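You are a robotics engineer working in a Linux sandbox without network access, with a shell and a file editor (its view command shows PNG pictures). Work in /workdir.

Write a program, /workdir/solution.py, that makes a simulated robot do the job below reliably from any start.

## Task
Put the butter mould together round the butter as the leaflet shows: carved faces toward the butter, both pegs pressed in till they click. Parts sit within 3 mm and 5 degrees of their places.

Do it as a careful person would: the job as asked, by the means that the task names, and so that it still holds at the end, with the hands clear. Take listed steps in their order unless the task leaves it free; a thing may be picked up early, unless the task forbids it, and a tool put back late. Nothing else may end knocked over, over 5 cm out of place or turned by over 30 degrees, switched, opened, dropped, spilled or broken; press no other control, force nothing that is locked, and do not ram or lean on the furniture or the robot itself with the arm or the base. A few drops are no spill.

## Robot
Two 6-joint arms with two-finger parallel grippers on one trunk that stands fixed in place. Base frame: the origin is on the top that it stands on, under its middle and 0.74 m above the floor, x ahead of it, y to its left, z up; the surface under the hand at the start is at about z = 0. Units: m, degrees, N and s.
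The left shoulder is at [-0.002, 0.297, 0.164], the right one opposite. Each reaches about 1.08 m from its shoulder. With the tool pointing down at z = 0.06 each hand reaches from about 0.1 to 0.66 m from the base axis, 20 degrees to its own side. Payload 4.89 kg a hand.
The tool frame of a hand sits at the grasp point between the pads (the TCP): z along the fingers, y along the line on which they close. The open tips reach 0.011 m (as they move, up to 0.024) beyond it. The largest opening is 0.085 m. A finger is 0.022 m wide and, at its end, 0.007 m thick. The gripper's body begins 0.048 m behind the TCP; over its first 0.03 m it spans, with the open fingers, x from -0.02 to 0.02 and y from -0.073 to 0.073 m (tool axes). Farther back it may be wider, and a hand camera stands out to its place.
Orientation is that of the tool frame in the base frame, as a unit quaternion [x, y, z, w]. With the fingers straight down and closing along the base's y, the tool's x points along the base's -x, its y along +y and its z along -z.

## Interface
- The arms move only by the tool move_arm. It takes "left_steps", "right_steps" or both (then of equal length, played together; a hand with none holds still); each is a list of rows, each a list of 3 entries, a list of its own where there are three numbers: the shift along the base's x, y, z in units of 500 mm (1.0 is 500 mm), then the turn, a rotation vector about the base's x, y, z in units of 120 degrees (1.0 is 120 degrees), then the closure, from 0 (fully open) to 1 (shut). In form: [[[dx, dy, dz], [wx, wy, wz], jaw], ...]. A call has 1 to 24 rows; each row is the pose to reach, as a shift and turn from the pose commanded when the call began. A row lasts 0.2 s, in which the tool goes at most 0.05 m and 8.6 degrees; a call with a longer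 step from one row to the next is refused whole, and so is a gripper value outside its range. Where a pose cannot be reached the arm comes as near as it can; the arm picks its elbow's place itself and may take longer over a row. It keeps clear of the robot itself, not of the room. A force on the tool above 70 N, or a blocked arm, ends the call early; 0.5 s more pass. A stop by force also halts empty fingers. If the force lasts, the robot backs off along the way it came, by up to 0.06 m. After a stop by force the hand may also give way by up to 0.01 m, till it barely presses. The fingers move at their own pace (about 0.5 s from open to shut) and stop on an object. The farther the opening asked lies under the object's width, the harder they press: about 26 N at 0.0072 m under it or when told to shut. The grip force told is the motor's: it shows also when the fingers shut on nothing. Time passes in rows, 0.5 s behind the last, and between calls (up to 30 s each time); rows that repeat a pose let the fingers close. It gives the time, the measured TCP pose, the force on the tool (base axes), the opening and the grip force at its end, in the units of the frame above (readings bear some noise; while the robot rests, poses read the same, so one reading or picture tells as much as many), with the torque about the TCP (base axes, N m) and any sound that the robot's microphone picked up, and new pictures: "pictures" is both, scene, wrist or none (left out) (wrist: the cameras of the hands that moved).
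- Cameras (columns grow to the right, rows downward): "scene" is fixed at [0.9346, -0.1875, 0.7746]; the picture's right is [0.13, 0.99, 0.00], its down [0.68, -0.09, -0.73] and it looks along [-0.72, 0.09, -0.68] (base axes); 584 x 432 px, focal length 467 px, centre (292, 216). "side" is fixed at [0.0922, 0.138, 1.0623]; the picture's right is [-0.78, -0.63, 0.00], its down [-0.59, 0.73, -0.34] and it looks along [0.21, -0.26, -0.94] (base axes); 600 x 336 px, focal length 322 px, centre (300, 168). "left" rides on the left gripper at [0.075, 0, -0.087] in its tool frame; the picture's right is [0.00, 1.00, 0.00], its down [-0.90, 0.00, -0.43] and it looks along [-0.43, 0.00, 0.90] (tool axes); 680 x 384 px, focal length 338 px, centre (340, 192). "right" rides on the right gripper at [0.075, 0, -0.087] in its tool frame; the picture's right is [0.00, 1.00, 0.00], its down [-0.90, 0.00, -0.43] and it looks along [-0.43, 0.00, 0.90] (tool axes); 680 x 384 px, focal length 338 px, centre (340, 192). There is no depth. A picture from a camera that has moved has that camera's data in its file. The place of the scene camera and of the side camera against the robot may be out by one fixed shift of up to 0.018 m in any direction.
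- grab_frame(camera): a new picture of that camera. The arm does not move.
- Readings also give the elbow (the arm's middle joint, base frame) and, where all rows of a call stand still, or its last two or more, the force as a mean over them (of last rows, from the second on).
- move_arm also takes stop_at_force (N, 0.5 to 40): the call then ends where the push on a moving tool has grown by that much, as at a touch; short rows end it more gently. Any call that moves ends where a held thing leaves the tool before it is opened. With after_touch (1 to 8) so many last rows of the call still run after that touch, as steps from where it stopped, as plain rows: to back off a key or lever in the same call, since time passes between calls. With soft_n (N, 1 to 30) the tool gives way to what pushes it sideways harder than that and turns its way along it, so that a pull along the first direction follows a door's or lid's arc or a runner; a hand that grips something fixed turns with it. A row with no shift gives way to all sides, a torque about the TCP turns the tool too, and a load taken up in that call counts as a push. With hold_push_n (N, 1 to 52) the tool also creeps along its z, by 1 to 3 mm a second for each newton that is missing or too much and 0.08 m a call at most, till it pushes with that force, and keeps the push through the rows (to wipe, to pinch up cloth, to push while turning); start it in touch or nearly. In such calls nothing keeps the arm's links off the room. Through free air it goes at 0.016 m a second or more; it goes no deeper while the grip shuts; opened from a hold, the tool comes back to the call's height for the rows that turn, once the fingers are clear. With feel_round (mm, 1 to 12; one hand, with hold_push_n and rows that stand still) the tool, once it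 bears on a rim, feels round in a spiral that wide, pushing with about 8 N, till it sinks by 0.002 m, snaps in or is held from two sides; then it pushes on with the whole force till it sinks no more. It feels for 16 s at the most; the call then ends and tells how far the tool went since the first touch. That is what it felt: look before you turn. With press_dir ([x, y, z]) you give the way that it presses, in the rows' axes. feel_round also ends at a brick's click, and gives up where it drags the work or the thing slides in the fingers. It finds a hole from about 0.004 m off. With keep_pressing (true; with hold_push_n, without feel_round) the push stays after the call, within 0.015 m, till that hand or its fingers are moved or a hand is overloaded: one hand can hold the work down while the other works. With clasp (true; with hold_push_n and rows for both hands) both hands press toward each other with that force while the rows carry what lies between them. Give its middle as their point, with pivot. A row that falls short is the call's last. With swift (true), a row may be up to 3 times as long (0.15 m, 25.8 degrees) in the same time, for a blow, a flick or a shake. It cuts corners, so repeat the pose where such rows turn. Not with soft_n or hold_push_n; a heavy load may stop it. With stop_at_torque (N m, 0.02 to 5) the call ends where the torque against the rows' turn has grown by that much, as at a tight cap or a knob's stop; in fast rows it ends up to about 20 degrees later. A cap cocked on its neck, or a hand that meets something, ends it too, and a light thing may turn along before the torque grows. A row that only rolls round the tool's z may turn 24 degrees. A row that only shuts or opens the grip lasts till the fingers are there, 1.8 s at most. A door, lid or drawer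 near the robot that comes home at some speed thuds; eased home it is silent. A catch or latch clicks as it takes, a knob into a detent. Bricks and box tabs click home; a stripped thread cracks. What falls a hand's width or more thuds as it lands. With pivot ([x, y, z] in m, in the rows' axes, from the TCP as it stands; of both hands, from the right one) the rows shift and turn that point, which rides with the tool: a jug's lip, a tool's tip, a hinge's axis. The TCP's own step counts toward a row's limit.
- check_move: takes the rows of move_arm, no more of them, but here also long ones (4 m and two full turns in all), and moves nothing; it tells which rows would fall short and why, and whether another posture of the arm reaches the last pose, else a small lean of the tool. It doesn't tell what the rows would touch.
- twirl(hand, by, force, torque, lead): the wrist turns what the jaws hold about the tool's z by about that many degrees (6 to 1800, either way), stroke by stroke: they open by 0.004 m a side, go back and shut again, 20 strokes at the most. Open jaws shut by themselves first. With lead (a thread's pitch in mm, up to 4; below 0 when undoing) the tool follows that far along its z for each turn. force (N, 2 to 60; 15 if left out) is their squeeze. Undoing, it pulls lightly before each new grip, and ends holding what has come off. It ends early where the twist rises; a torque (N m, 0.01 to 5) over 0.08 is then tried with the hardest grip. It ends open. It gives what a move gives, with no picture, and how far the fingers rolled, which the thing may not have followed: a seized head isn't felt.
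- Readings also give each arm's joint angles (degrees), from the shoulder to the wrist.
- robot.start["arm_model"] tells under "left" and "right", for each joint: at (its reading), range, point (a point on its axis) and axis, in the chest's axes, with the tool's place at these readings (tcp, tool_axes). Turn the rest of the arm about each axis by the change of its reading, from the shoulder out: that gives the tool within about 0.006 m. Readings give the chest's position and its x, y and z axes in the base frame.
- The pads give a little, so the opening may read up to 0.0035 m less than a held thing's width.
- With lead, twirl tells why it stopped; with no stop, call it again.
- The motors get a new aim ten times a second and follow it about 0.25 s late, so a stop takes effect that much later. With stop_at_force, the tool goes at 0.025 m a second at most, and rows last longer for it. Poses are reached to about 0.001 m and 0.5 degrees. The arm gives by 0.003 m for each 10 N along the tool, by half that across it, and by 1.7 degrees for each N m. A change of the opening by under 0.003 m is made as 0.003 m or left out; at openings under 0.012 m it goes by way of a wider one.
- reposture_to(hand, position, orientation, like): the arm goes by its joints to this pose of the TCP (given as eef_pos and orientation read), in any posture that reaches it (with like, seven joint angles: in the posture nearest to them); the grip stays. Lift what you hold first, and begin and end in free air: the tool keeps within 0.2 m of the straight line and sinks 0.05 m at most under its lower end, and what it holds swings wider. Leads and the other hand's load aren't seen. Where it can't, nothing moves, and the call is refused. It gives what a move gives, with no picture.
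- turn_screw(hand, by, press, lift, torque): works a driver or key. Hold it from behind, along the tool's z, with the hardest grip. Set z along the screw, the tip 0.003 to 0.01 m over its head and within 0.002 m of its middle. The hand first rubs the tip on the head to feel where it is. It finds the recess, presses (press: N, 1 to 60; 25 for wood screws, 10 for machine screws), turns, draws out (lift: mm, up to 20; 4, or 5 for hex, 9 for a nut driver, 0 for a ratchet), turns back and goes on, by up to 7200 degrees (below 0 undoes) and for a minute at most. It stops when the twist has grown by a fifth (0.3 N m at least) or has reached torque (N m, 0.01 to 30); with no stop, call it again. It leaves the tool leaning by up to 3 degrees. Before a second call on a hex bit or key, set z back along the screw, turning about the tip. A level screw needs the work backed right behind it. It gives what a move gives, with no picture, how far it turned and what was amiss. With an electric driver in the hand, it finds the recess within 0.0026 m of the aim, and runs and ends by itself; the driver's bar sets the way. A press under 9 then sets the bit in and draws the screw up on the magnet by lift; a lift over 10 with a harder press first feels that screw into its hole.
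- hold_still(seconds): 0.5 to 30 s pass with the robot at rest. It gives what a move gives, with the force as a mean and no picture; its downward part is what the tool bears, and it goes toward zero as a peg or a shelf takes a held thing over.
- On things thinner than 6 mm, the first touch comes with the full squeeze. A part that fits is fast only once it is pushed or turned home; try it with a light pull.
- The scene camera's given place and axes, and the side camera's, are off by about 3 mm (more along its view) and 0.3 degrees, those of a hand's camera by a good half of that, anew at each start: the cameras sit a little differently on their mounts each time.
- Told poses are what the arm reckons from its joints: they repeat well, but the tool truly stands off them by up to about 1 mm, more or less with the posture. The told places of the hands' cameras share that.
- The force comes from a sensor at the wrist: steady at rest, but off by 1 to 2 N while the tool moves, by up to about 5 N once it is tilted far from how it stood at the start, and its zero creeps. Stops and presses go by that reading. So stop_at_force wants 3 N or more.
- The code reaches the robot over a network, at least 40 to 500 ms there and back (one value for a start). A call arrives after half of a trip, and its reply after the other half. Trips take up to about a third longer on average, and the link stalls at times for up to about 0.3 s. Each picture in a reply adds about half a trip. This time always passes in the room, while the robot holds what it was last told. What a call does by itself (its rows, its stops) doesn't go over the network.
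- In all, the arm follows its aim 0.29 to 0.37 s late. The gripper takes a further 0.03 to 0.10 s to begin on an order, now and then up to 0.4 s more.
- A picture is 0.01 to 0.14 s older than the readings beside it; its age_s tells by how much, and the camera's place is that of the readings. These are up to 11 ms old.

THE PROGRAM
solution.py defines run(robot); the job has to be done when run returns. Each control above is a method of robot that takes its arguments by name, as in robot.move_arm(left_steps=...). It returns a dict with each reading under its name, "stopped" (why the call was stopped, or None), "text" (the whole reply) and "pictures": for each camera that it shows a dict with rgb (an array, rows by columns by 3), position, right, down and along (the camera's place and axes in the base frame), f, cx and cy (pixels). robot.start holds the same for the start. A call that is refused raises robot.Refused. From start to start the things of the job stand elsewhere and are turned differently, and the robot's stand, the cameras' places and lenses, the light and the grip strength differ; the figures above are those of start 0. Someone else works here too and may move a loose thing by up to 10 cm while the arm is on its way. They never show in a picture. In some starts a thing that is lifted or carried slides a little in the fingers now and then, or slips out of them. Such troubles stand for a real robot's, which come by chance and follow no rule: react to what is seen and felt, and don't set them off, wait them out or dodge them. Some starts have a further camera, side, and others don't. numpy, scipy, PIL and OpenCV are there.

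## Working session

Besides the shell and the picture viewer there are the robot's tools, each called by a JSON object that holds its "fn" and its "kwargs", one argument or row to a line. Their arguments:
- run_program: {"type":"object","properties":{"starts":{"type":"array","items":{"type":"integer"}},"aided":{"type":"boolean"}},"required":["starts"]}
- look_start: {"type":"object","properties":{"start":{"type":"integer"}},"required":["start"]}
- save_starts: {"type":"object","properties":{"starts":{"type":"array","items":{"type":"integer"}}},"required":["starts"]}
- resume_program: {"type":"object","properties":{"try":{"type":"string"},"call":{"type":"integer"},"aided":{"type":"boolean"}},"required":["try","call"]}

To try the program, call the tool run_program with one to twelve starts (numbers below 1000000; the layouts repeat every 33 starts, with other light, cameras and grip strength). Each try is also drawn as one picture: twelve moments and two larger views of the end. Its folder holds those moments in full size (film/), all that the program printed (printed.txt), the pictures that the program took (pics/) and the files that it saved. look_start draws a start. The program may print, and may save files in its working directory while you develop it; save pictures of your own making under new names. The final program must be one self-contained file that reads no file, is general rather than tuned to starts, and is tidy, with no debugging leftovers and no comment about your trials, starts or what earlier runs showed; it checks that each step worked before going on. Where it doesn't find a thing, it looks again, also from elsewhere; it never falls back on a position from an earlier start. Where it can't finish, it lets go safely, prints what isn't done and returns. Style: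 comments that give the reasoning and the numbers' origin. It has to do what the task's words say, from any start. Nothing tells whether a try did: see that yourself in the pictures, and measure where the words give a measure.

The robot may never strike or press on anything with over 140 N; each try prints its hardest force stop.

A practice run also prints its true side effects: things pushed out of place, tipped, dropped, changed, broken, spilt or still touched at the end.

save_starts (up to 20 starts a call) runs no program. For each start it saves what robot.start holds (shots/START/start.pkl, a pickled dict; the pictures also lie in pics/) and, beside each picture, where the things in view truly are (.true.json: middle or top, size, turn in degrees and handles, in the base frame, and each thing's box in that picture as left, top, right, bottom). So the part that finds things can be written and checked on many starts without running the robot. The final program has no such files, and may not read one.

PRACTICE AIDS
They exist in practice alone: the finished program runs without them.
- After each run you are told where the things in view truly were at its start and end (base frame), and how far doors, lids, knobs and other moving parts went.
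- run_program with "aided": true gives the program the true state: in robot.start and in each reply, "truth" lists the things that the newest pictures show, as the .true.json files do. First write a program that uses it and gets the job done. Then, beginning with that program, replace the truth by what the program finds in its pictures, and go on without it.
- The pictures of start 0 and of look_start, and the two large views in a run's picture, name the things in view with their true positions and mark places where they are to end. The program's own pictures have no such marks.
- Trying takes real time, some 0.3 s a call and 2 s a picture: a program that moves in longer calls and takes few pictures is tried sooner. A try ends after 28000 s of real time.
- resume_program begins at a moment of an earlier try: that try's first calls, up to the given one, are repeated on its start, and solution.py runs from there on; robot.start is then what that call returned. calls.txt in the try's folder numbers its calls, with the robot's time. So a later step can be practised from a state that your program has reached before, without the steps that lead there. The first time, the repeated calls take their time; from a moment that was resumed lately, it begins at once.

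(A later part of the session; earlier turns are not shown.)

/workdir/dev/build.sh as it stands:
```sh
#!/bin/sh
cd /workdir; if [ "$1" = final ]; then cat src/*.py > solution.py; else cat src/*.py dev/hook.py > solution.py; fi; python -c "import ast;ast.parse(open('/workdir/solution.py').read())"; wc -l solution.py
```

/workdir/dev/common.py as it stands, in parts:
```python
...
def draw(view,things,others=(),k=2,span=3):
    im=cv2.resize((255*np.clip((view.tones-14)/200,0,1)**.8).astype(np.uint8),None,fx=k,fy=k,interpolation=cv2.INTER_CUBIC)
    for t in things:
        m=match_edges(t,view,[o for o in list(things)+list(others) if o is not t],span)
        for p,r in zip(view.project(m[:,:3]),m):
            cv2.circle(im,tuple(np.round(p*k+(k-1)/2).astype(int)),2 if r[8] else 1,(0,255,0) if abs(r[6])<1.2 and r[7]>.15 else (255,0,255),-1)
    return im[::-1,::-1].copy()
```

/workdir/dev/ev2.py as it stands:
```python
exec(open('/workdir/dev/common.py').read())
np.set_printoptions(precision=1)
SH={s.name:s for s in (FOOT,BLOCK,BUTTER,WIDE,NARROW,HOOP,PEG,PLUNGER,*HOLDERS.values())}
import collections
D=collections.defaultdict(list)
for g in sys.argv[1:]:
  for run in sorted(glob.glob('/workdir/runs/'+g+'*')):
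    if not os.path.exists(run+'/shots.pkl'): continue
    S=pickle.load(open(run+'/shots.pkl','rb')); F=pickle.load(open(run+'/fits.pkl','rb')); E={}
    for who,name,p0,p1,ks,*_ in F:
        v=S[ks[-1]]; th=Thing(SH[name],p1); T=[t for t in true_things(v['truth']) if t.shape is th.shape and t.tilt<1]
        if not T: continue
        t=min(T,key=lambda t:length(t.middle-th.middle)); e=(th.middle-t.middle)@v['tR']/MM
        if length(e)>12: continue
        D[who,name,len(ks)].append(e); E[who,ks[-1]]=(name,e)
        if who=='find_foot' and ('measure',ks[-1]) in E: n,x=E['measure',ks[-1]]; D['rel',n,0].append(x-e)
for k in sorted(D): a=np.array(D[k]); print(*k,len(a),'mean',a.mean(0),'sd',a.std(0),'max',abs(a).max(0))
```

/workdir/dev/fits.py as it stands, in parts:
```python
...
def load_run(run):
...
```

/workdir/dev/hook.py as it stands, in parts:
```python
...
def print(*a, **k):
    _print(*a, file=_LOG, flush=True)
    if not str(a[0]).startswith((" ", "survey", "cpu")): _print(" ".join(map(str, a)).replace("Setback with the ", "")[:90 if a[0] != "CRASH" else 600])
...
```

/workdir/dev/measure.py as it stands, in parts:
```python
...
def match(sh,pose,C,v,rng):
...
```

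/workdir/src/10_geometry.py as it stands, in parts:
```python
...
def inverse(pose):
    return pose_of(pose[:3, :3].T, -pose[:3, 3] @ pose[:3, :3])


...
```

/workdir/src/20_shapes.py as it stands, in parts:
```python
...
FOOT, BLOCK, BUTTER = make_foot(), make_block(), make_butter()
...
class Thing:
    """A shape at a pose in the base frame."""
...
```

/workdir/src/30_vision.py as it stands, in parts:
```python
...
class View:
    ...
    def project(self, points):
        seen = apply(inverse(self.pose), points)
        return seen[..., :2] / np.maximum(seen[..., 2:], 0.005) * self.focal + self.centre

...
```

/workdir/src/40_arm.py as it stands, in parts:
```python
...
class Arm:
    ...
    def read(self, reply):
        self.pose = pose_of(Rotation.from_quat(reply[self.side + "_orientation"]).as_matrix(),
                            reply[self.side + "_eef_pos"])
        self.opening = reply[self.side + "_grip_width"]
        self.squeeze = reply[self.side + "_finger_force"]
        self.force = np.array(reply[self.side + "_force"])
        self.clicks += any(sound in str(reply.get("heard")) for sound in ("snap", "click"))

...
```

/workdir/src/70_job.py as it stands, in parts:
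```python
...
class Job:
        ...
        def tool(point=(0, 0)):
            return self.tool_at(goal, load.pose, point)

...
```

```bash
        if self.hold:
            self.lower([at_height(self.arm.pose, 0.03)])
            self.let_go(self.hold.width + RELEASE)
        self.arm.swing(PARKING[self.arm.side][:1])


def run(robot):
    job = Job(robot)
    job.work()
    job.withdraw()
    left = [STEPS[number].shape.name for number in job.open_steps()]
    print("Not done: " + ", ".join(left) if left else "The mould is put together.")
E
python - <<'E'
p='/workdir/src/40_arm.py'; s=open(p).read()
a=s.index('    def route('); b=s.index("        needed[0], needed[-1]")
s=s[:a]+'''    def lift(self, pose, relief, load=None):
        """How far the tool must rise from pose to pass the relief; load is a thing in its frame.

        A load is kept low, as a careful person keeps it, and the empty hand goes well clear.
        """
        points = [thing.feelers for thing in self.body(pose, FULL_OPENING / 2)]
        points.append(apply(pose, load.feelers if load else make_hand(FULL_OPENING).corners))
        return relief.depth(np.vstack(points)) + (15 if load else 30) * MM

    def route(self, start, goal, relief, load=None):
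        """Straight up, over the relief in one hump with ramps to either side, and straight down."""
        poses = self.across(start, goal)
        needed = [pose[2, 3] + self.lift(pose, relief, load) for pose in poses]
'''+s[b:]
s=s.replace('''        poses = [pose for leg in legs for pose in leg[::-(len(leg) * len(legs) // 24 + 1)][::-1]]
''','''        every = sum(map(len, legs)) // (24 - len(legs)) + 1
        poses = [pose for leg in legs for pose in leg[::-every][::-1]]
''')
open(p,'w').write(s)
p='/workdir/src/10_geometry.py'; s=open(p).read()
s=s.replace('''    return np.asarray(points) @ pose[:3, :3].T + pose[:3, 3]
''','''    """The points moved by the pose, or by each of a stack of poses."""
    origin = pose[:3, 3] if pose.ndim == 2 else pose[:, None, :3, 3]
    return np.asarray(points) @ pose[..., :3, :3].swapaxes(-1, -2) + origin
''')
open(p,'w').write(s)
E
cat > dev/hook.py <<'E'


# ---- dev hook ----
import pickle as _pk, traceback as _tb, sys as _sys, time as _time
np.set_printoptions(precision=1, suppress=True, linewidth=200)
_SHOTS = []; _FITS = []; _STATES = []; _N = [0]
_LOG = open("log.txt", "w")
_print = print
def print(*a, **k):
    _print(*a, file=_LOG, flush=True)
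    if not str(a[0]).startswith((" ", "survey", "cpu")): _print(" ".join(map(str, a)).replace("Setback with the ", "")[:90 if a[0] != "CRASH" else 600])
def _wrap(cls, name):
    def deco(f):
        old = getattr(cls, name)
        setattr(cls, name, lambda self, *a, **k: f(old, self, *a, **k))
    return deco
def _look(self):
    rep = self.robot.grab_frame(camera=self.side)
    pic = dict(rep["pictures"][self.side])
    v = View(pic, self.camera, self.pose, self.opening)
    pic.update(tag=_sys._getframe(1).f_code.co_name, side=self.side, tp=self.pose[:3, 3].copy(), tR=self.pose[:3, :3].copy(), w=self.opening, truth=rep.get("truth"), mount=self.camera.mount, gain=self.camera.gain)
    v.index = len(_SHOTS); v.truth = rep.get("truth"); _SHOTS.append(pic)
    return v
Arm.look = _look
_fit = fit
def fit(thing, views, others, slack, *a, **k):
    r = _fit(thing, views, others, slack, *a, **k)
    f = _sys._getframe(1)
    while f.f_code.co_name.startswith("<") or f.f_code.co_name == "upright": f = f.f_back
    who = f.f_code.co_name
    if who not in ("search", "measure"): _note(who, thing, r, views, others)
    if who == "measure": _M.append((r, views, others))
    return r
_M = []
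def _note(who, thing, r, views, others):
    d = inverse(thing.pose @ shift(*thing.shape.middle)) @ r.pose @ shift(*thing.shape.middle)
    print(f"       {who} {thing.shape.name} v{views[0].index}-{views[-1].index} e{r.edge_share:.2f} c{r.colour_share:.2f} n{r.seen:.0f} moved", d[:3, 3] / MM, turn_of(d))
    _FITS.append((who, thing.shape.name, thing.pose.copy(), r.pose.copy(), [v.index for v in views], [(o.shape.name, o.pose.copy()) for o in others]))
@_wrap(Job, "measure")
def _(old, self, goal):
    _M.clear(); before = Thing(self.hold.load.shape, self.arm.pose @ self.hold.load.pose)
    try: old(self, goal)
    finally:
        if _M:
            best = max(_M, key=lambda m: m[0].edge_share); _note("measure", before, *best)
@_wrap(Scene, "search")
def _(old, self, shape, views, known, area):
    t = _time.process_time(); r = old(self, shape, views, known, area)
    if self.board:
        if r: _note("search", r, r, views, known); print("   found", shape.name, r.middle / MM, "up", r.pose[2, :3] * 10, "yaw", round(yaw_of(r.pose)), f"q{r.quality:.2f} cpu{_time.process_time()-t:.0f}")
        else: print("   found no", shape.name)
    return r
def _state(self):
    s = self.scene; d = lambda t: (t.shape.name, t.pose.copy())
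    return dict(board=s.board.pose, foot=s.foot.pose, holders=[(k.name, t.pose) for t in s.holders for k in HOLDERS if HOLDERS[k] is t.shape], loose=[d(t) for t in s.loose], seated=list(s.seated), clicked=set(self.clicked), unchecked=self.unchecked, arm=self.arm.side, cams=[(a.camera.gain, a.camera.mount) for a in self.arms], shot=len(_SHOTS), time=self.arm.reply["time"])
@_wrap(Job, "survey")
def _(old, self):
    old(self)
    print("survey", " ".join(f"{t.shape.name[:4]}{getattr(t,'quality',0):.2f}" for t in [self.scene.foot, self.scene.board] + self.scene.loose), self.scene.board.middle / MM, *[a.camera.mount[:3, 3] / MM for a in self.arms])
@_wrap(Job, "take_stock")
def _(old, self, after):
    if self.scene.board: _STATES.append(_state(self)); print("   state", len(_STATES) - 1, "t", self.arm.reply["time"], "shot", len(_SHOTS))
    old(self, after)
@_wrap(Job, "choose")
def _(old, self, part, *a):
    _STATES.append(_state(self)); t = _time.process_time(); r = old(self, part, *a)
    if r:
        m = r[0]; end = self.tool_at(m.goal, inverse(m.grip), (0, 0))
        print(f"  PLAN s{len(_STATES)-1} {part.shape.name} {m.arm.side} cost {m.cost:.1f} w{m.width/MM:.0f}/{m.opening/MM:.0f} tip", apply(m.grip, (0, 0, tip_reach(m.width))) / MM, f"lean {angle_between((part.pose @ m.grip)[:3, 2], (0, 0, -1)):.0f}>{angle_between(end[:3, 2], (0, 0, -1)):.0f}", "seat" if m.goal.in_mould else f"rest {end[:2, 3] / MM} up {m.goal.stance[2, :3]}", f"cpu{_time.process_time()-t:.0f}", "t", self.arm.reply["time"])
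    return r
@_wrap(Job, "lower")
def _(old, self, poses):
    r = old(self, poses); print(f"     lowered {r/MM:.1f}", self.arm.force, "BLOCKED" * int(r > 3.5 * MM)); return r
@_wrap(Arm, "open_to")
def _(old, self, w):
    old(self, w); print(f"       grip {w/MM:.1f} -> {self.opening/MM:.1f} F{self.squeeze}", self.force)
@_wrap(Arm, "read")
def _(old, self, reply):
    old(self, reply); self.reply = reply
    x = {k: str(v)[-60:] for k, v in reply.items() if v and k in ("stopped", "heard") and "as much as was asked" not in str(v)}
    if x: print("     REPLY", self.side, x, self.pose[:3, 3] / MM, self.force, round(self.opening / MM, 1), 't', reply['time'])
class _Robot:
    def __init__(self, robot): self._r = robot
    def __getattr__(self, name): return getattr(self._r, name)
    def check_move(self, **k):
        try: r = self._r.check_move(**k)
        except self._r.Refused as e: print("       check REFUSED", str(e)[:200]); raise
        if "fall short" in r["text"]: print("       check", len(list(k.values())[0]), r["text"][:170].replace("hand would fall short", "").replace("(1 is at the shoulder)", ""))
        return r
#EXTRA
_run = run
def run(robot):
    try:
        _run(_Robot(robot))
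    except Exception:
        print('CRASH', _tb.format_exc()[-500:]); print(' ', _tb.format_exc())
    _pk.dump(_SHOTS, open("shots.pkl", "wb")); _pk.dump(_FITS, open("fits.pkl", "wb")); _pk.dump(_STATES, open("states.pkl", "wb"))
    print("cpu", round(_time.process_time()))
E
cat > /tmp/t2.py <<'E'
import sys,time; sys.argv=['x']
exec(open('/workdir/dev/fits.py').read())
class R: start=pickle.load(open('/workdir/shots/0/start.pkl','rb'))
job=Job(R)
S=pickle.load(open('/workdir/runs/012_start9/shots.pkl','rb'))[:10]
job.tour=lambda:[View(v,[a for a in job.arms if a.side==v['side']][0].camera,pose_of(v['tR'],v['tp']),v['w']) for v in S]
t=time.time(); job.survey(); sc=job.scene; print(time.time()-t,[(p.shape.name,round(p.quality,2)) for p in sc.loose],sc.board.middle,yaw_of(sc.board.pose),sc.board.quality,sc.free_spots())
for k,step in enumerate(STEPS):
    part=[p for p in sc.loose if p.shape is step.shape][0]; t=time.time()
    pl=Planner(sc,part,0); seats=[Goal(step.seat,s,step.way,True) for s in step.shape.alike]
    ms=sorted([m for a in job.arms for m in pl.moves(a,part.pose,seats,8)],key=lambda m:m.cost)
    print(step.shape.name,len(ms),round(time.time()-t,1),[len(g[1]) for g in grips(step.shape)])
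    for m in ms[:2]+ms[-1:]: print('    ',m.arm.side,round(m.cost,2),m.width,round(m.opening,3),apply(m.grip,(0,0,tip_reach(m.width)))/MM,m.grip[:3,2])
    sc.loose.remove(part); sc.seated[k]=part; sc.move_mould(sc.foot.pose)
E
python /tmp/t2.py; python -V
```

```text
24.59895133972168 [('hoop', np.float64(0.91)), ('plunger', np.float64(0.88)), ('butter', np.float64(0.95)), ('peg', np.float64(0.9)), ('peg', np.float64(0.91)), ('wide side', np.float64(0.88)), ('wide side', np.float64(0.85)), ('narrow side', np.float64(0.93)), ('narrow side', np.float64(0.84)), ('rosette block', np.float64(0.73))] [ 0.32 -0.14  0.  ] -0.04690569412263711 0.8726004257621728 [array([ 0.23, -0.16,  0.01]), array([0.35, 0.01, 0.01]), array([ 0.38, -0.28,  0.01])]
rosette block 16 0.8 [1480, 1210, 1682, 1376, 1396]
     left 2.44 0.055 0.073 [ 0.  0. 17.] [ 0.  0. -1.]
     left 2.44 0.055 0.073 [ 0.  0. 17.] [ 0.  0. -1.]
     right 7.91 0.075 0.085 [ 0.    8.33 20.57] [ 0.    0.5  -0.87]
butter 16 2.0 [1670, 1264, 1620]
     left 2.51 0.052000000000000005 0.07 [ 0.  0. 18.] [ 0.  0. -1.]
     left 2.62 0.052000000000000005 0.07 [ 0.  0. 18.] [ 0.  0. -1.]
     right 12.26 0.052000000000000005 0.059 [ 6.29  0.   41.15] [ 0.26  0.   -0.97]
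wide side 16 1.3 [578, 618, 52, 920, 738, 806, 920, 738, 806]
     left 0.96 0.01 0.028 [ 0.  0. 75.] [ 0.  0. -1.]
     left 1.02 0.01 0.028 [ 0.  0. 75.] [ 0.  0. -1.]
     right 3.87 0.01 0.028 [38.  0. 72.] [ 0.  0. -1.]
wide side 16 0.9 [578, 618, 52, 920, 738, 806, 920, 738, 806]
     right 1.08 0.01 0.028 [ 0.  0. 75.] [ 0.  0. -1.]
     left 1.17 0.01 0.028 [ 0.  0. 75.] [ 0.  0. -1.]
     left 3.93 0.01 0.028 [38.  0. 72.] [ 0.  0. -1.]
narrow side 16 2.0 [1166, 1262, 1414, 1362, 1370, 770, 892, 770, 892]
     right 1.24 0.01 0.028 [ 0.  0. 75.] [ 0.  0. -1.]
     right 1.35 0.01 0.028 [ 0.  0. 75.] [ 0.  0. -1.]
     left 9.16 0.01 0.028 [10.86  0.   73.48] [ 0.26  0.   -0.97]
narrow side 16 1.8 [1166, 1262, 1414, 1362, 1370, 770, 892, 770, 892]
     right 1.0 0.01 0.028 [ 0.  0. 75.] [ 0.  0. -1.]
     right 1.14 0.01 0.028 [ 0.  0. 75.] [ 0.  0. -1.]
     left 5.91 0.01 0.028 [15.  0. 73.] [ 0.  0. -1.]
hoop 16 2.3 [726, 726, 964, 968, 956, 956, 700, 700]
     right 1.05 0.028 0.046 [-78.   0.   2.] [ 0.  0. -1.]
     right 1.08 0.028 0.046 [-78.   0.   2.] [ 0.  0. -1.]
     left 2.65 0.028 0.046 [-75.93   0.     2.27] [ 0.26  0.   -0.97]
peg 16 1.7 [1190, 1190, 716, 1228, 716, 1228]
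     right 1.64 0.022 0.04 [ 0.  0. 85.] [ 0.  0. -1.]
     right 1.72 0.022 0.04 [ 0.  0. 85.] [ 0.  0. -1.]
     left 3.71 0.022 0.04 [ 2.07  0.   85.27] [ 0.26  0.   -0.97]
peg 16 0.9 [1190, 1190, 716, 1228, 716, 1228]
     right 1.89 0.022 0.04 [ 0.  0. 85.] [ 0.  0. -1.]
     right 1.98 0.022 0.04 [ 0.  0. 85.] [ 0.  0. -1.]
     right 3.19 0.022 0.04 [ 0.    2.07 85.27] [ 0.    0.26 -0.97]
plunger 16 1.6 [890, 850, 1568, 1408]
     left 0.71 0.03 0.048 [ 0.  0. 40.] [ 0.  0. -1.]
     left 0.72 0.03 0.048 [ 0.  0. 40.] [ 0.  0. -1.]
     right 1.13 0.03 0.048 [ 0.  0. 40.] [ 0.  0. -1.]
Python 3.13.15
```

```bash
cd /workdir
dev/build.sh
```

```text
1785 solution.py
```

{"fn": "run_program", "kwargs": {
  "starts": [15,9],
  "aided": true
}}

```text
start 15: the program ran to its end; ended at 805 s after 467 calls; force stops 0; side effects: none; picture: runs/016_start15/film.png
truly, at the start (base frame, m): carved rosette block middle [0.21, -0.215, 0.027], turned -90.0 degrees; cold butter pat middle [0.216, -0.319, 0.035], turned -90.0 degrees; wide mould side middle [0.448, 0.065, 0.057], turned -90.0 degrees; wide mould side middle [0.363, 0.125, 0.057], turned -90.0 degrees; narrow mould side middle [0.448, -0.315, 0.057], turned -90.0 degrees; narrow mould side middle [0.448, -0.415, 0.057], turned -90.0 degrees; mould hoop middle [0.185, 0.127, 0.02], turned 112.0 degrees; butter plunger middle [0.162, -0.058, 0.044], turned -73.0 degrees; locking peg middle [0.34, -0.315, 0.064], turned -90.0 degrees; locking peg middle [0.34, -0.415, 0.064], turned -90.0 degrees; butter mould leaflet middle [0.613, 0.018, 0.133], turned -87.0 degrees; folded green t-shirt middle [0.595, -0.62, 0.031], turned 91.0 degrees; folded blue t-shirt middle [0.585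, -0.624, 0.01], turned 89.0 degrees; yellow t-shirt middle [0.608, -0.295, 0.032], its own corners (two of the hem, then the upper outer ends) [[0.547, -0.298, 0.002], [0.601, -0.293, 0.001], [0.642, -0.396, 0.001], [0.558, -0.217, 0.001]], the middle of its top edge [0.691, -0.304, 0.003], 19% lying open; butter mould foot middle [0.35, -0.135, 0.027], turned -90.0 degrees; blue dairy board middle [0.32, -0.135, 0.018], turned -90.0 degrees
truly, at the end (base frame, m): carved rosette block middle [0.35, -0.135, 0.039], turned -90.0 degrees; cold butter pat middle [0.351, -0.135, 0.077], turned -90.0 degrees; wide mould side middle [0.314, -0.135, 0.075], turned 90.0 degrees; wide mould side middle [0.387, -0.134, 0.075], turned -90.0 degrees; narrow mould side middle [0.351, -0.182, 0.075], turned 180.0 degrees; narrow mould side middle [0.351, -0.089, 0.075], turned 0.0 degrees; mould hoop middle [0.35, -0.135, 0.098], turned -90.0 degrees; butter plunger middle [0.351, -0.136, 0.131], turned -90.0 degrees; locking peg middle [0.35, -0.057, 0.076], turned -44.0 degrees; locking peg middle [0.35, -0.213, 0.076], turned -97.0 degrees
hoop: stopped in row 6 (right hand): the held thing left the tool; the commanded pose is n
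The mould is put together.

start 9: the program ran to its end; ended at 813 s after 463 calls; force stops 0; side effects: none; picture: runs/016_start9/film.png
truly, at the start (base frame, m): carved rosette block middle [0.149, -0.216, 0.025], turned -165.0 degrees; cold butter pat middle [0.256, -0.325, 0.035], turned -109.0 degrees; wide mould side middle [0.448, 0.065, 0.057], turned -90.0 degrees; wide mould side middle [0.363, 0.125, 0.057], turned -90.0 degrees; narrow mould side middle [0.448, -0.315, 0.057], turned -90.0 degrees; narrow mould side middle [0.448, -0.415, 0.057], turned -90.0 degrees; mould hoop middle [0.235, 0.095, 0.02], turned -90.0 degrees; butter plunger middle [0.219, -0.059, 0.044], turned -112.0 degrees; locking peg middle [0.34, -0.315, 0.064], turned -90.0 degrees; locking peg middle [0.34, -0.415, 0.064], turned -90.0 degrees; butter mould leaflet middle [0.611, 0.162, 0.133], turned -94.0 degrees; folded green t-shirt middle [0.595, -0.62, 0.031], turned 91.0 degrees; butter mould foot middle [0.35, -0.135, 0.027], turned -90.0 degrees; folded blue t-shirt middle [0.585, -0.624, 0.01], turned 89.0 degrees; yellow t-shirt middle [0.608, -0.295, 0.032], its own corners (two of the hem, then the upper outer ends) [[0.547, -0.298, 0.002], [0.601, -0.292, 0.001], [0.642, -0.396, 0.001], [0.558, -0.217, 0.001]], the middle of its top edge [0.691, -0.304, 0.003], 19% lying open; blue dairy board middle [0.32, -0.135, 0.018], turned -90.0 degrees
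truly, at the end (base frame, m): carved rosette block middle [0.35, -0.135, 0.039], turned -90.0 degrees; cold butter pat middle [0.35, -0.134, 0.077], turned 91.0 degrees; wide mould side middle [0.314, -0.135, 0.075], turned 90.0 degrees; wide mould side middle [0.386, -0.135, 0.075], turned -90.0 degrees; narrow mould side middle [0.35, -0.181, 0.075], turned -180.0 degrees; narrow mould side middle [0.35, -0.089, 0.075], turned 0.0 degrees; mould hoop middle [0.35, -0.135, 0.098], turned 90.0 degrees; butter plunger middle [0.351, -0.135, 0.131], turned -90.0 degrees; locking peg middle [0.35, -0.057, 0.076], turned -21.0 degrees; locking peg middle [0.35, -0.213, 0.076], turned -44.0 degrees
butter: stopped in row 6 (left hand): the held thing left the tool; the commanded pose is 
The mould is put together.
```

```bash
cd /workdir && wc -l src/*; grep -v "^       " runs/016_start15/log.txt | grep -v "state" | cut -c1-190; grep -E "check|grip 5|grip 4[89]" runs/016_start*/log.txt | cut -c10-200
```

```text
   74 src/10_geometry.py
  332 src/20_shapes.py
  403 src/30_vision.py
  199 src/40_arm.py
  176 src/50_scene.py
  143 src/60_plan.py
  360 src/70_job.py
 1687 total
survey foot0.58 boar0.82 hoop0.91 plun0.87 butt0.89 peg0.80 peg0.79 wide0.87 wide0.84 narr0.86 narr0.70 rose0.83 [ 320.3 -135.8    3.6] [-1.  -0.5 -0.7] [-0.9  1.8  2.6]
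  PLAN s0 rosette block left cost 2.0 w55/73 tip [ 0.  0. 17.] lean 0>0 seat cpu1 t 74.6
     lowered -1.0 [-0.3 -0.2  0.6] 
  PLAN s2 butter left cost 1.3 w52/70 tip [ 0.  0. 18.] lean 1>0 seat cpu1 t 140.1
     lowered 0.4 [-0.1 -0.2 -1.1] 
  PLAN s4 wide side left cost 1.0 w10/28 tip [ 0.  0. 75.] lean 0>0 seat cpu2 t 197.6
     lowered -0.6 [-0.8  1.9  5.3] 
  PLAN s6 wide side right cost 1.1 w10/28 tip [ 0.  0. 75.] lean 0>0 seat cpu1 t 270.2
     lowered 10.1 [0.3 0.7 0.5] BLOCKED
     lowered 0.3 [0.7 0.7 0.7] 
  PLAN s8 narrow side right cost 1.2 w10/28 tip [ 0.  0. 75.] lean 0>0 seat cpu3 t 327.8
     lowered 0.4 [-0.3  1.2  1.2] 
  PLAN s10 narrow side right cost 1.0 w10/28 tip [ 0.  0. 75.] lean 0>0 seat cpu2 t 381.0
     lowered 0.1 [0.7 0.2 0.7] 
  PLAN s12 hoop right cost 1.2 w28/46 tip [78.  0.  2.] lean 0>0 seat cpu3 t 437.0
     REPLY right {'stopped': 'ng left the tool; the commanded pose is now the measured one'} [239.1  35.2  51.9] [0.4 0.8 0.3] 19.6 t 459.3
Setback with the hoop: stopped in row 6 (right hand): the held thing left the tool; the commanded pose is now the measured one
   found hoop [183.7 120.2  19.4] up [-0.  0. 10.] yaw 117 q0.88 cpu4
  PLAN s14 hoop right cost 1.3 w28/46 tip [-78.   0.   2.] lean 0>0 seat cpu1 t 522.6
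     lowered -1.2 [0.2 1.  4.7] 
  PLAN s16 peg right cost 1.6 w22/40 tip [ 0.  0. 85.] lean 0>0 seat cpu2 t 574.6
     lowered -2.2 [1.4 0.7 1.8] 
     REPLY right {'heard': 'snap'} [351.1 -57.1 151.6] [-1.4  0.  22.7] 0.0 t 644.7
  PLAN s19 peg right cost 2.0 w22/40 tip [ 0.  0. 85.] lean 0>0 seat cpu1 t 653.7
     lowered -2.9 [1.  0.7 0.1] 
     REPLY right {'heard': 'snap'} [ 351.7 -213.1  152.3] [ 0.   0.7 18.7] 0.0 t 720.0
  PLAN s22 plunger left cost 0.7 w30/48 tip [ 0.  0. 40.] lean 0>0 seat cpu2 t 747.9
     lowered 0.1 [0.2 0.8 1.6] 
The mould is put together.
cpu 77
start15/log.txt:       grip 55.3 -> 55.3 F0.1 [-0.3  0.2  0.5]
start15/log.txt:       grip 52.0 -> 52.4 F0.7 [ 0.6 -0.1  0.8]
start15/log.txt:       grip 55.0 -> 55.7 F0.1 [-0.2  0.1  0.6]
start15/log.txt:       grip 51.8 -> 52.4 F0.0 [-0.3  0.2  0.5]
start15/log.txt:       grip 54.8 -> 55.7 F0.0 [-0.2  0.2  0.6]
start15/log.txt:       grip 51.5 -> 51.7 F1.5 [0.4 0.3 0.8]
start15/log.txt:       grip 54.5 -> 54.3 F0.2 [-0.3  0.3  0.5]
start15/log.txt:       grip 51.2 -> 51.7 F0.3 [-0.4  0.5  0.6]
start15/log.txt:       grip 54.3 -> 54.7 F0.0 [-0.1  0.1  0.8]
start15/log.txt:       grip 51.0 -> 51.1 F1.5 [-0.1  0.2  1.4]
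start15/log.txt:       grip 54.0 -> 54.0 F0.0 [-0.4  0.1  0.9]
start15/log.txt:       grip 50.8 -> 51.1 F1.0 [-0.3  0.3  1.1]
start15/log.txt:       grip 53.8 -> 54.3 F0.1 [-0.3 -0.1  0.9]
start15/log.txt:       grip 50.5 -> 50.7 F1.8 [-0.3 -0.1  1.4]
start15/log.txt:       grip 53.5 -> 53.6 F0.1 [-0.3  0.1  0.9]
start15/log.txt:       grip 50.2 -> 49.6 F5.2 [-0.4  0.1  1.4]
start15/log.txt:       grip 58.0 -> 58.3 F0.0 [-0.1  0.   0.4]
start15/log.txt:       check 12 right : row 11, 12 (row 11: the arm would meet the other arm; short by 0.025 m and 2.0 degrees; no clear posture reaches the last pose from here; it 
start15/log.txt:       check 15 right : row 14, 15 (row 14: joint 6 at its end ; short by 0.006 m and 2.0 degrees; no clear posture reaches the last pose from 
start9/log.txt:       grip 55.3 -> 55.2 F0.0 [0.3 0.6 0.4]
start9/log.txt:       grip 52.0 -> 52.4 F0.0 [1.  0.2 0.8]
start9/log.txt:       grip 55.0 -> 55.6 F0.0 [0.3 0.8 0.6]
start9/log.txt:       grip 51.8 -> 52.4 F0.0 [0.3 0.4 0.6]
start9/log.txt:       grip 54.8 -> 55.6 F0.0 [0.3 0.3 1. ]
start9/log.txt:       grip 51.5 -> 51.6 F0.6 [1.1 0.4 0.7]
start9/log.txt:       grip 54.5 -> 54.8 F0.2 [0.2 0.2 0.8]
start9/log.txt:       grip 51.2 -> 51.6 F0.4 [0.4 0.3 0.6]
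start9/log.txt:       grip 54.3 -> 54.8 F0.0 [0.3 0.5 0.7]
start9/log.txt:       grip 51.0 -> 51.2 F1.3 [0.2 0.8 1.4]
start9/log.txt:       grip 54.0 -> 54.0 F0.0 [ 0.  -0.1  0.6]
start9/log.txt:       grip 50.8 -> 51.2 F0.9 [0.4 0.2 1. ]
start9/log.txt:       grip 53.8 -> 54.4 F0.0 [0.4 0.1 0.6]
start9/log.txt:       grip 50.5 -> 50.8 F2.1 [1.  0.  0.8]
start9/log.txt:       grip 53.5 -> 53.6 F0.0 [0.7 0.5 0.7]
start9/log.txt:       grip 50.2 -> 49.6 F4.8 [0.4 0.7 3.4]
start9/log.txt:       grip 58.0 -> 58.4 F0.0 [ 0.6 -0.5  0.2]
start9/log.txt:       check 21 left : row 17, 18, 19, 20, 21 (row 17: the arm would meet the other arm; short by 0.001 m and 3.0 degrees; no clear posture reaches the last pose fro
start9/log.txt:       grip 55.3 -> 55.2 F0.1 [0.4 0.1 0.8]
start9/log.txt:       grip 52.0 -> 52.4 F0.7 [-0.1  0.   0.5]
start9/log.txt:       grip 55.0 -> 55.2 F0.1 [ 0.1 -0.2  0.2]
start9/log.txt:       grip 51.8 -> 52.4 F0.0 [0.4 0.1 0.3]
start9/log.txt:       grip 54.8 -> 55.2 F0.1 [0.2 0.2 0.5]
start9/log.txt:       grip 51.5 -> 51.6 F0.4 [ 0.  -0.1  0.2]
start9/log.txt:       grip 54.5 -> 54.4 F0.0 [ 0.6 -0.2  0.4]
start9/log.txt:       grip 51.2 -> 51.6 F1.0 [0.3 0.1 0.1]
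start9/log.txt:       grip 54.3 -> 54.8 F0.0 [0.5 0.  0.2]
start9/log.txt:       grip 51.0 -> 51.2 F1.7 [0.1 0.3 0.9]
start9/log.txt:       grip 54.0 -> 54.0 F0.1 [0.3 0.4 0.3]
start9/log.txt:       grip 50.8 -> 51.2 F1.3 [0.1 0.4 0.4]
start9/log.txt:       grip 53.8 -> 54.4 F0.0 [0.2 0.  0.2]
start9/log.txt:       grip 50.5 -> 50.8 F1.7 [0.4 0.1 0.5]
start9/log.txt:       grip 53.5 -> 53.6 F0.1 [0.1 0.3 0.2]
start9/log.txt:       grip 50.2 -> 49.6 F4.6 [ 0.2 -0.3  0.4]
start9/log.txt:       grip 58.0 -> 58.4 F0.0 [0.1 0.1 0.7]
```

```bash
cd /workdir && cat > dev/q.py <<'E'
# q.py RUNGLOB..: quality statistics per kind of fit
import sys,glob,re,collections,numpy as np
D=collections.defaultdict(list)
for g in sys.argv[1:]:
  for f in glob.glob('/workdir/runs/'+g+'*/log.txt'):
    for l in open(f):
        m=re.match(r' +(\w+) (.*) v(\d+)-(\d+) e(\S+) c(\S+) n(\d+) moved \[(.*?)\] \[(.*?)\]',l)
        if m: D[m[1],m[2]].append([float(m[5]),float(m[6]),int(m[7]),np.linalg.norm(np.array(m[8].split(),float)),np.linalg.norm(np.array(m[9].split(),float))])
for k in sorted(D):
    a=np.array(D[k]); print(f"{k[0]:8s}{k[1]:14s}{len(a):4d} e {a[:,0].min():.2f}/{np.median(a[:,0]):.2f} c {a[:,1].min():.2f}/{np.median(a[:,1]):.2f} n {a[:,2].min():.0f} mm {np.median(a[:,3]):.1f}/{a[:,3].max():.1f} deg {np.median(a[:,4]):.1f}/{a[:,4].max():.1f}")
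E
python dev/q.py 016; sed -i 's/SH={s.name:s for s in (FOOT,/SH={s.name:s for s in (BOARD,FOOT,/' dev/ev2.py dev/fits.py; sed -i "s/find_foot/align/" dev/ev2.py; python dev/ev2.py 016 | grep -E "^(measure|align|take.* 2 [0-9])"
```

```text
align   foot            67 e 0.55/0.81 c 0.49/0.87 n 67 mm 0.4/1.0 deg 0.1/0.4
confirm butter          10 e 0.90/0.92 c 0.82/0.97 n 45 mm 0.9/1.3 deg 0.8/1.5
confirm hoop             4 e 0.84/0.87 c 0.89/0.91 n 368 mm 0.7/1.0 deg 0.2/0.3
confirm narrow side     10 e 0.70/0.83 c 0.54/0.83 n 31 mm 0.7/1.6 deg 0.7/0.8
confirm peg             14 e 0.76/0.86 c 0.53/0.88 n 45 mm 0.7/1.4 deg 0.2/0.8
confirm plunger          7 e 0.88/0.91 c 0.84/0.97 n 96 mm 0.4/0.7 deg 0.1/0.4
confirm rosette block    4 e 0.81/0.90 c 0.82/0.90 n 38 mm 0.4/0.5 deg 0.6/1.7
confirm wide side       18 e 0.80/0.88 c 0.69/0.88 n 71 mm 0.6/0.9 deg 0.4/1.0
find_boardboard            2 e 0.82/0.84 c 0.95/0.95 n 1740 mm 2.4/3.3 deg 0.1/0.1
measure butter           4 e 0.68/0.69 c 0.95/0.95 n 40 mm 3.5/6.6 deg 0.4/0.5
measure hoop             4 e 0.86/0.90 c 0.42/0.67 n 24 mm 1.1/2.6 deg 0.3/0.8
measure narrow side      8 e 0.88/0.90 c 0.83/0.88 n 49 mm 1.0/6.9 deg 0.5/2.1
measure peg              8 e 0.75/0.86 c 0.86/0.93 n 53 mm 1.1/2.6 deg 0.4/2.3
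measure plunger          4 e 0.82/0.84 c 0.89/0.93 n 56 mm 0.7/1.8 deg 0.7/0.8
measure rosette block    4 e 0.81/0.83 c 0.80/0.81 n 53 mm 1.0/1.5 deg 0.4/0.5
measure wide side       10 e 0.83/0.88 c 0.71/0.76 n 72 mm 0.7/5.3 deg 0.2/1.4
search  butter           1 e 0.94/0.94 c 0.99/0.99 n 189 mm 0.0/0.0 deg 0.0/0.0
search  hoop             1 e 0.88/0.88 c 0.96/0.96 n 1147 mm 0.0/0.0 deg 0.0/0.0
take    butter           9 e 0.82/0.94 c 0.98/1.00 n 62 mm 0.8/1.2 deg 0.9/1.1
take    hoop             9 e 0.83/0.90 c 0.65/0.92 n 58 mm 0.5/1.7 deg 0.4/0.9
take    narrow side     12 e 0.77/0.85 c 0.53/0.82 n 61 mm 0.4/1.6 deg 0.2/0.5
take    peg             12 e 0.77/0.86 c 0.63/0.83 n 33 mm 0.4/1.8 deg 0.3/1.2
take    plunger          6 e 0.90/0.92 c 0.90/0.98 n 78 mm 0.5/1.2 deg 0.1/0.4
take    rosette block    6 e 0.79/0.83 c 0.72/0.98 n 72 mm 1.1/1.6 deg 0.3/1.2
take    wide side       12 e 0.82/0.92 c 0.74/0.83 n 97 mm 0.5/1.1 deg 0.1/0.2
align foot 1 42 mean [-0.2 -0.3  0.1] sd [0.4 0.4 0.2] max [0.8 1.2 0.7]
align foot 2 24 mean [-0.1 -0.   0.1] sd [0.5 0.3 0.3] max [1.2 0.6 0.6]
align foot 3 1 mean [0.1 0.2 0.3] sd [0. 0. 0.] max [0.1 0.2 0.3]
measure butter 1 1 mean [-2.5 -0.9  6.4] sd [0. 0. 0.] max [2.5 0.9 6.4]
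measure hoop 1 2 mean [ 0.6 -0.7 -0.4] sd [0. 0. 1.] max [0.6 0.7 1.4]
measure narrow side 1 6 mean [ 0.1 -0.1 -0. ] sd [0.4 0.5 0.7] max [0.8 0.9 1. ]
measure peg 1 4 mean [-0.6  0.   1.7] sd [0.8 0.7 1.8] max [1.5 0.9 3.7]
measure plunger 1 3 mean [-0.6 -0.2  1.5] sd [0.7 0.2 0.7] max [1.3 0.3 2.5]
measure rosette block 1 3 mean [-0.2 -0.6  1.4] sd [0.3 0.2 0.2] max [0.4 0.8 1.6]
measure wide side 1 8 mean [-0.  -0.3  0.3] sd [0.6 0.5 0.6] max [1.2 1.  1.3]
take butter 2 3 mean [-0.5 -0.2  0.2] sd [0.2 0.3 0.3] max [0.7 0.6 0.5]
take hoop 2 3 mean [-0.6 -0.1  0.3] sd [0.2 0.2 0.5] max [0.8 0.4 0.7]
take narrow side 2 4 mean [ 0.2 -0.  -0.1] sd [0.7 0.6 0. ] max [1.4 0.6 0.2]
take peg 2 4 mean [-0.7 -0.4  0.2] sd [0.9 0.5 0.1] max [2.  1.1 0.4]
take plunger 2 2 mean [-0.3 -0.4  1.2] sd [0.4 0.1 0.6] max [0.7 0.5 1.8]
take rosette block 2 1 mean [-0.7 -0.5  1.5] sd [0. 0. 0.] max [0.7 0.5 1.5]
take wide side 2 4 mean [ 0.3 -0.1  0. ] sd [0.6 0.2 0.3] max [1.2 0.3 0.4]
```

```bash
cd /workdir && for r in 013 014 015; do echo == $r; cut -c1-700 runs/${r}_start3/printed.txt | head -24; done; sed -n '/^def run(robot):/,$p' runs/014_start3/solution.py | tail -22
```

```text
== 013
57.4>57.2/0.0 54.2>54.4/0.0 51.0>51.7/0.5 h51.7/1.1 h51.7/0.9 L51.7/0.6 z0.035 H51.7/1.2 z0.035 [0.072, 0.052, 0.046]
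56.4>56.3/0.1 53.2>53.6/0.0 50.0>49.7/4.5 h49.7/4.6 h49.7/4.7 L49.7/4.8 z0.049 H49.7/4.8 z0.049 [0.072, 0.052, 0.046]
55.4>55.6/0.1 52.2>52.4/0.7 49.0>48.8/0.3! h48.8/1.4 h48.8/0.8 L48.8/1.0 z0.035 H48.8/0.6 z0.035 [0.072, 0.052, 0.046]
57.6>58.0/0.0 54.4>54.7/0.0 51.2>50.8/0.1 48.0>48.4/2.0 h48.4/1.5 h48.4/2.6 L48.4/1.6 z0.049 H48.4/1.0 z0.049 [0.072, 0.052, 0.046]
56.6>56.3/0.1 53.4>53.3/0.0 50.2>50.4/0.1 47.0>46.8/0.0! h47.2/0.6 h46.8/0.3 L46.8/0.8 z0.035 H47.2/0.5 z0.035 [0.072, 0.052, 0.046]
57.8>58.0/0.1 54.6>54.7/0.1 51.4>52.0/0.0 48.2>48.1/0.0 45.0>46.1/3.4 h46.1/2.8 h46.1/3.3 L45.5/3.0 z0.051 H45.5/2.9 z0.051 [0.072, 0.052, 0.046]
55.8>55.6/0.1 52.6>52.7/0.0 49.4>49.7/0.0 46.2>46.8/0.8 43.0>44.8/6.4 h44.8/6.4 h44.8/6.9 L44.8/6.1 z0.05 H44.8/6.5 z0.05 [0.072, 0.052, 0.046]
== 014
1.5 3.5 50.8/2.7 50.0/4.0 50.0/4.3 50.0/3.7 49.7/4.5 51.1/1.6 50.0/4.6 49.7/4.3
1.5 12 51.1/0.0!>51.1/0.0 W=51.1 50.0/0.0 50.0/0.0 50.0/0.0 50.0/0.1 50.0/0.0 50.0/0.0 50.0/0.0
2 3.5 49.7/1.2 49.7/1.2 49.7/0.1 50.0/0.6 49.1/1.1 49.7/0.9 49.7/0.6 50.0/0.4
2 12 49.1/1.5 49.7/0.7 49.7/0.0 49.7/0.8 50.0/0.8 49.1/0.3 49.7/0.9 49.7/0.4
2.5 3.5 49.1/1.0 49.1/1.5 48.8/2.0 49.1/0.8 49.7/0.3 48.8/1.8 49.1/1.3 49.7/0.6
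2.5 12 48.8/1.8 48.1/4.3 49.1/0.5 49.7/1.0 48.8/1.6 49.1/1.0 49.7/1.2 48.8/1.5
3 3.5 48.8/1.9 47.5/4.5>48.1/4.8 47.5/4.8 49.7/0.1!>49.7/0.0 W=49.7 47.2/1.6 47.2/1.4 46.8/1.8 47.2/1.5
3 12 47.5/0.5 47.2/1.3 46.1/4.6 46.1/4.4 47.2/1.5 46.1/4.1 46.1/4.2 47.2/1.4
4 12 46.1/4.5 46.4/3.3 46.4/3.1 46.1/4.8 46.4/3.0 46.4/2.9 46.4/3.8 46.1/3.9
5 12 47.5/0.0!>44.8/0.9 W=45.2 42.5/9.8 42.5/10.6 42.5/10.2 42.5/10.3 42.5/10.5 42.5/9.9 42.5/9.5
6 12 41.9/13.3 41.9/14.7 41.9/14.3 41.9/13.4 41.9/14.0 41.9/15.0 41.9/13.5 41.9/14.3
== 015
1 51.7/0.6>47.5/0.2! 50.8/0.0>48.1/0.5 50.8/0.1>48.1/0.3 51.1/0.1>48.4/0.6 51.1/0.0>48.4/0.1 51.1/0.1>48.4/0.0 51.1/0.1>48.4/0.5 51.1/0.0>48.4/0.0 51.1/0.0>48.4/0.1 51.1/0.1>48.4/0.1 51.1/0.1>48.4/0.3 51.1/0.1>48.4/0.1 51.1/0.0>48.4/0.1 51.7/0.0>48.4/0.0 51.7/0.2>48.4/0.1 51.7/0.1>48.4/0.1 51.7/0.1>48.4/0.0 51.7/0.1>48.4/0.3 51.7/0.0>48.4/0.1 51.7/0.1>48.4/0.1 51.7/0.0>48.4/0.1 51.7/0.0>48.4/0.0 51.7/0.1>48.4/0.0 51.7/0.0>48.4/0.1 51.7/0.0>48.4/0.1 51.7/0.1>48.4/0.1 51.7/0.2>48.4/0.1 51.7/0.1>48.4/0.2 51.7/0.2>48.8/0.1 51.7/0.2>48.8/0.0 51.7/0.1>48.8/0.1 51.7/0.0>48.8/0.1 51.7/0.1>48.8/0.1 51.7/0.1>48.8/0.0 51.7/0.1>48.8/0.0 51.7/0.2>48.8/0.0 51.7/0.2>48.1/0.5 50.8/0.1>48.1/0.4 51.1/0.1>48.1
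2 51.1/0.1>48.4/0.5>45.5/6.2 51.7/0.1>48.4/0.0>45.5/5.8 51.7/0.0>48.4/0.0>46.1/4.6 50.8/0.2>48.1/0.8>45.5/5.9 51.7/0.0>48.8/0.0>45.5/5.4 51.7/0.0>48.4/0.2>46.4/3.1! 51.1/0.0>48.4/0.0>45.5/6.0 51.7/0.1>48.4/0.1>46.1/4.3
3 50.8/0.1>48.1/0.4>45.2/0.5!>42.5/1.0! 51.1/0.0>48.4/0.0>45.2/0.1>41.6/4.4 51.1/0.1>48.4/0.1>45.2/0.0>41.2/4.8 51.1/0.1>48.1/0.1>45.2/0.1>41.2/4.3
4 51.1/0.1>48.4/0.0>45.2/0.1>41.6/4.5>40.3/8.4 51.1/0.1>48.4/0.0>45.2/0.1>42.8/0.8>40.3/9.0
5 51.1/0.0>48.4/0.1>45.2/0.0>41.2/5.1>40.3/8.9>39.6/20.2 51.1/0.0>48.1/0.0>44.8/0.1>42.5/1.5>40.3/10.2>39.6/21.9
0 50.8/0.0 50.8/0.1 50.8/0.1

def run(robot):
    np.set_printoptions(precision=1, suppress=True)
    job = Job(robot); arm = job.left; job.use(arm)
    def butter():
        return [t for t in robot.grab_frame(camera="left")["truth"] if "pat" in t["name"]][0]
    arm.follow(arm.route(upright((0.28, -0.17, 0.27), -90), 0.3))
    t = butter(); yaw = (t["yaw"] + 180) % 180 - 180
    goal = upright((*t["centre"][:2], 0.012 + 0.018 + tip_reach(0.05)), yaw)
    arm.follow(arm.route(at_height(goal, 0.1), 0.17))
    arm.open_to(0.064); arm.settle(goal)
    W = 52
    def st(): return f"{arm.opening/MM:.1f}/{arm.reply['left_finger_force']}{'!' if arm.reply['stopped'] else ''}"
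    for under, frm in ((1.5, 3.5), (1.5, 12), (2, 3.5), (2, 12), (2.5, 3.5), (2.5, 12), (3, 3.5), (3, 12), (4, 12), (5, 12), (6,12)):
        out = []
        for k in range(8):
            arm.open_to((W - under + frm) * MM); t0 = arm.reply["time"]
            arm.open_to((W - under) * MM); a = st(); bad = arm.reply['stopped']
            arm.read(robot.hold_still(seconds=1.5)); b = st()
            out.append(a if abs(float(a.split('/')[0]) - arm.opening/MM) < .4 and not bad else a + '>' + b)
            if bad or arm.reply['stopped']: W = arm.opening / MM + arm.reply['left_finger_force'] / 2.2; out.append(f"W={W:.1f}")
        print(under, frm, *out)
```

```bash
cd /workdir && cat > /tmp/t1.py <<'E'
import sys; sys.argv=['x']
exec(open('/workdir/dev/fits.py').read())
ims=[]
for run in ('016_start9','016_start15'):
  V,F=load_run('/workdir/runs/'+run)
  fs=[f for f in F if f[1]=='butter']
  take=[f for f in fs if f[0]=='take'][-2]; meas=[f for f in fs if f[0]=='measure'][0]
  load=inverse(V[take[4][-1]+1].tool)@take[3]
  for k in (take[4][-1]+1,meas[4][-1]):
    v=V[k]; t=Thing(BUTTER,v.tool@load); z=3
    im=draw(v,[t],k=z)[::-1,::-1]
    p=v.project(t.corners)*z; lo=np.maximum(p.min(0)-30,0).astype(int); hi=(p.max(0)+30).astype(int)
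    ims.append(im[lo[1]:hi[1],lo[0]:hi[0]][::-1,::-1])
H=max(i.shape[0] for i in ims)
cv2.imwrite('/tmp/a.png',cv2.resize(np.hstack([np.pad(i,((0,H-i.shape[0]),(0,4),(0,0))) for i in ims[:3]])[...,::-1],None,fx=.8,fy=.8))
E
python /tmp/t1.py
```

```text
(no output)
```

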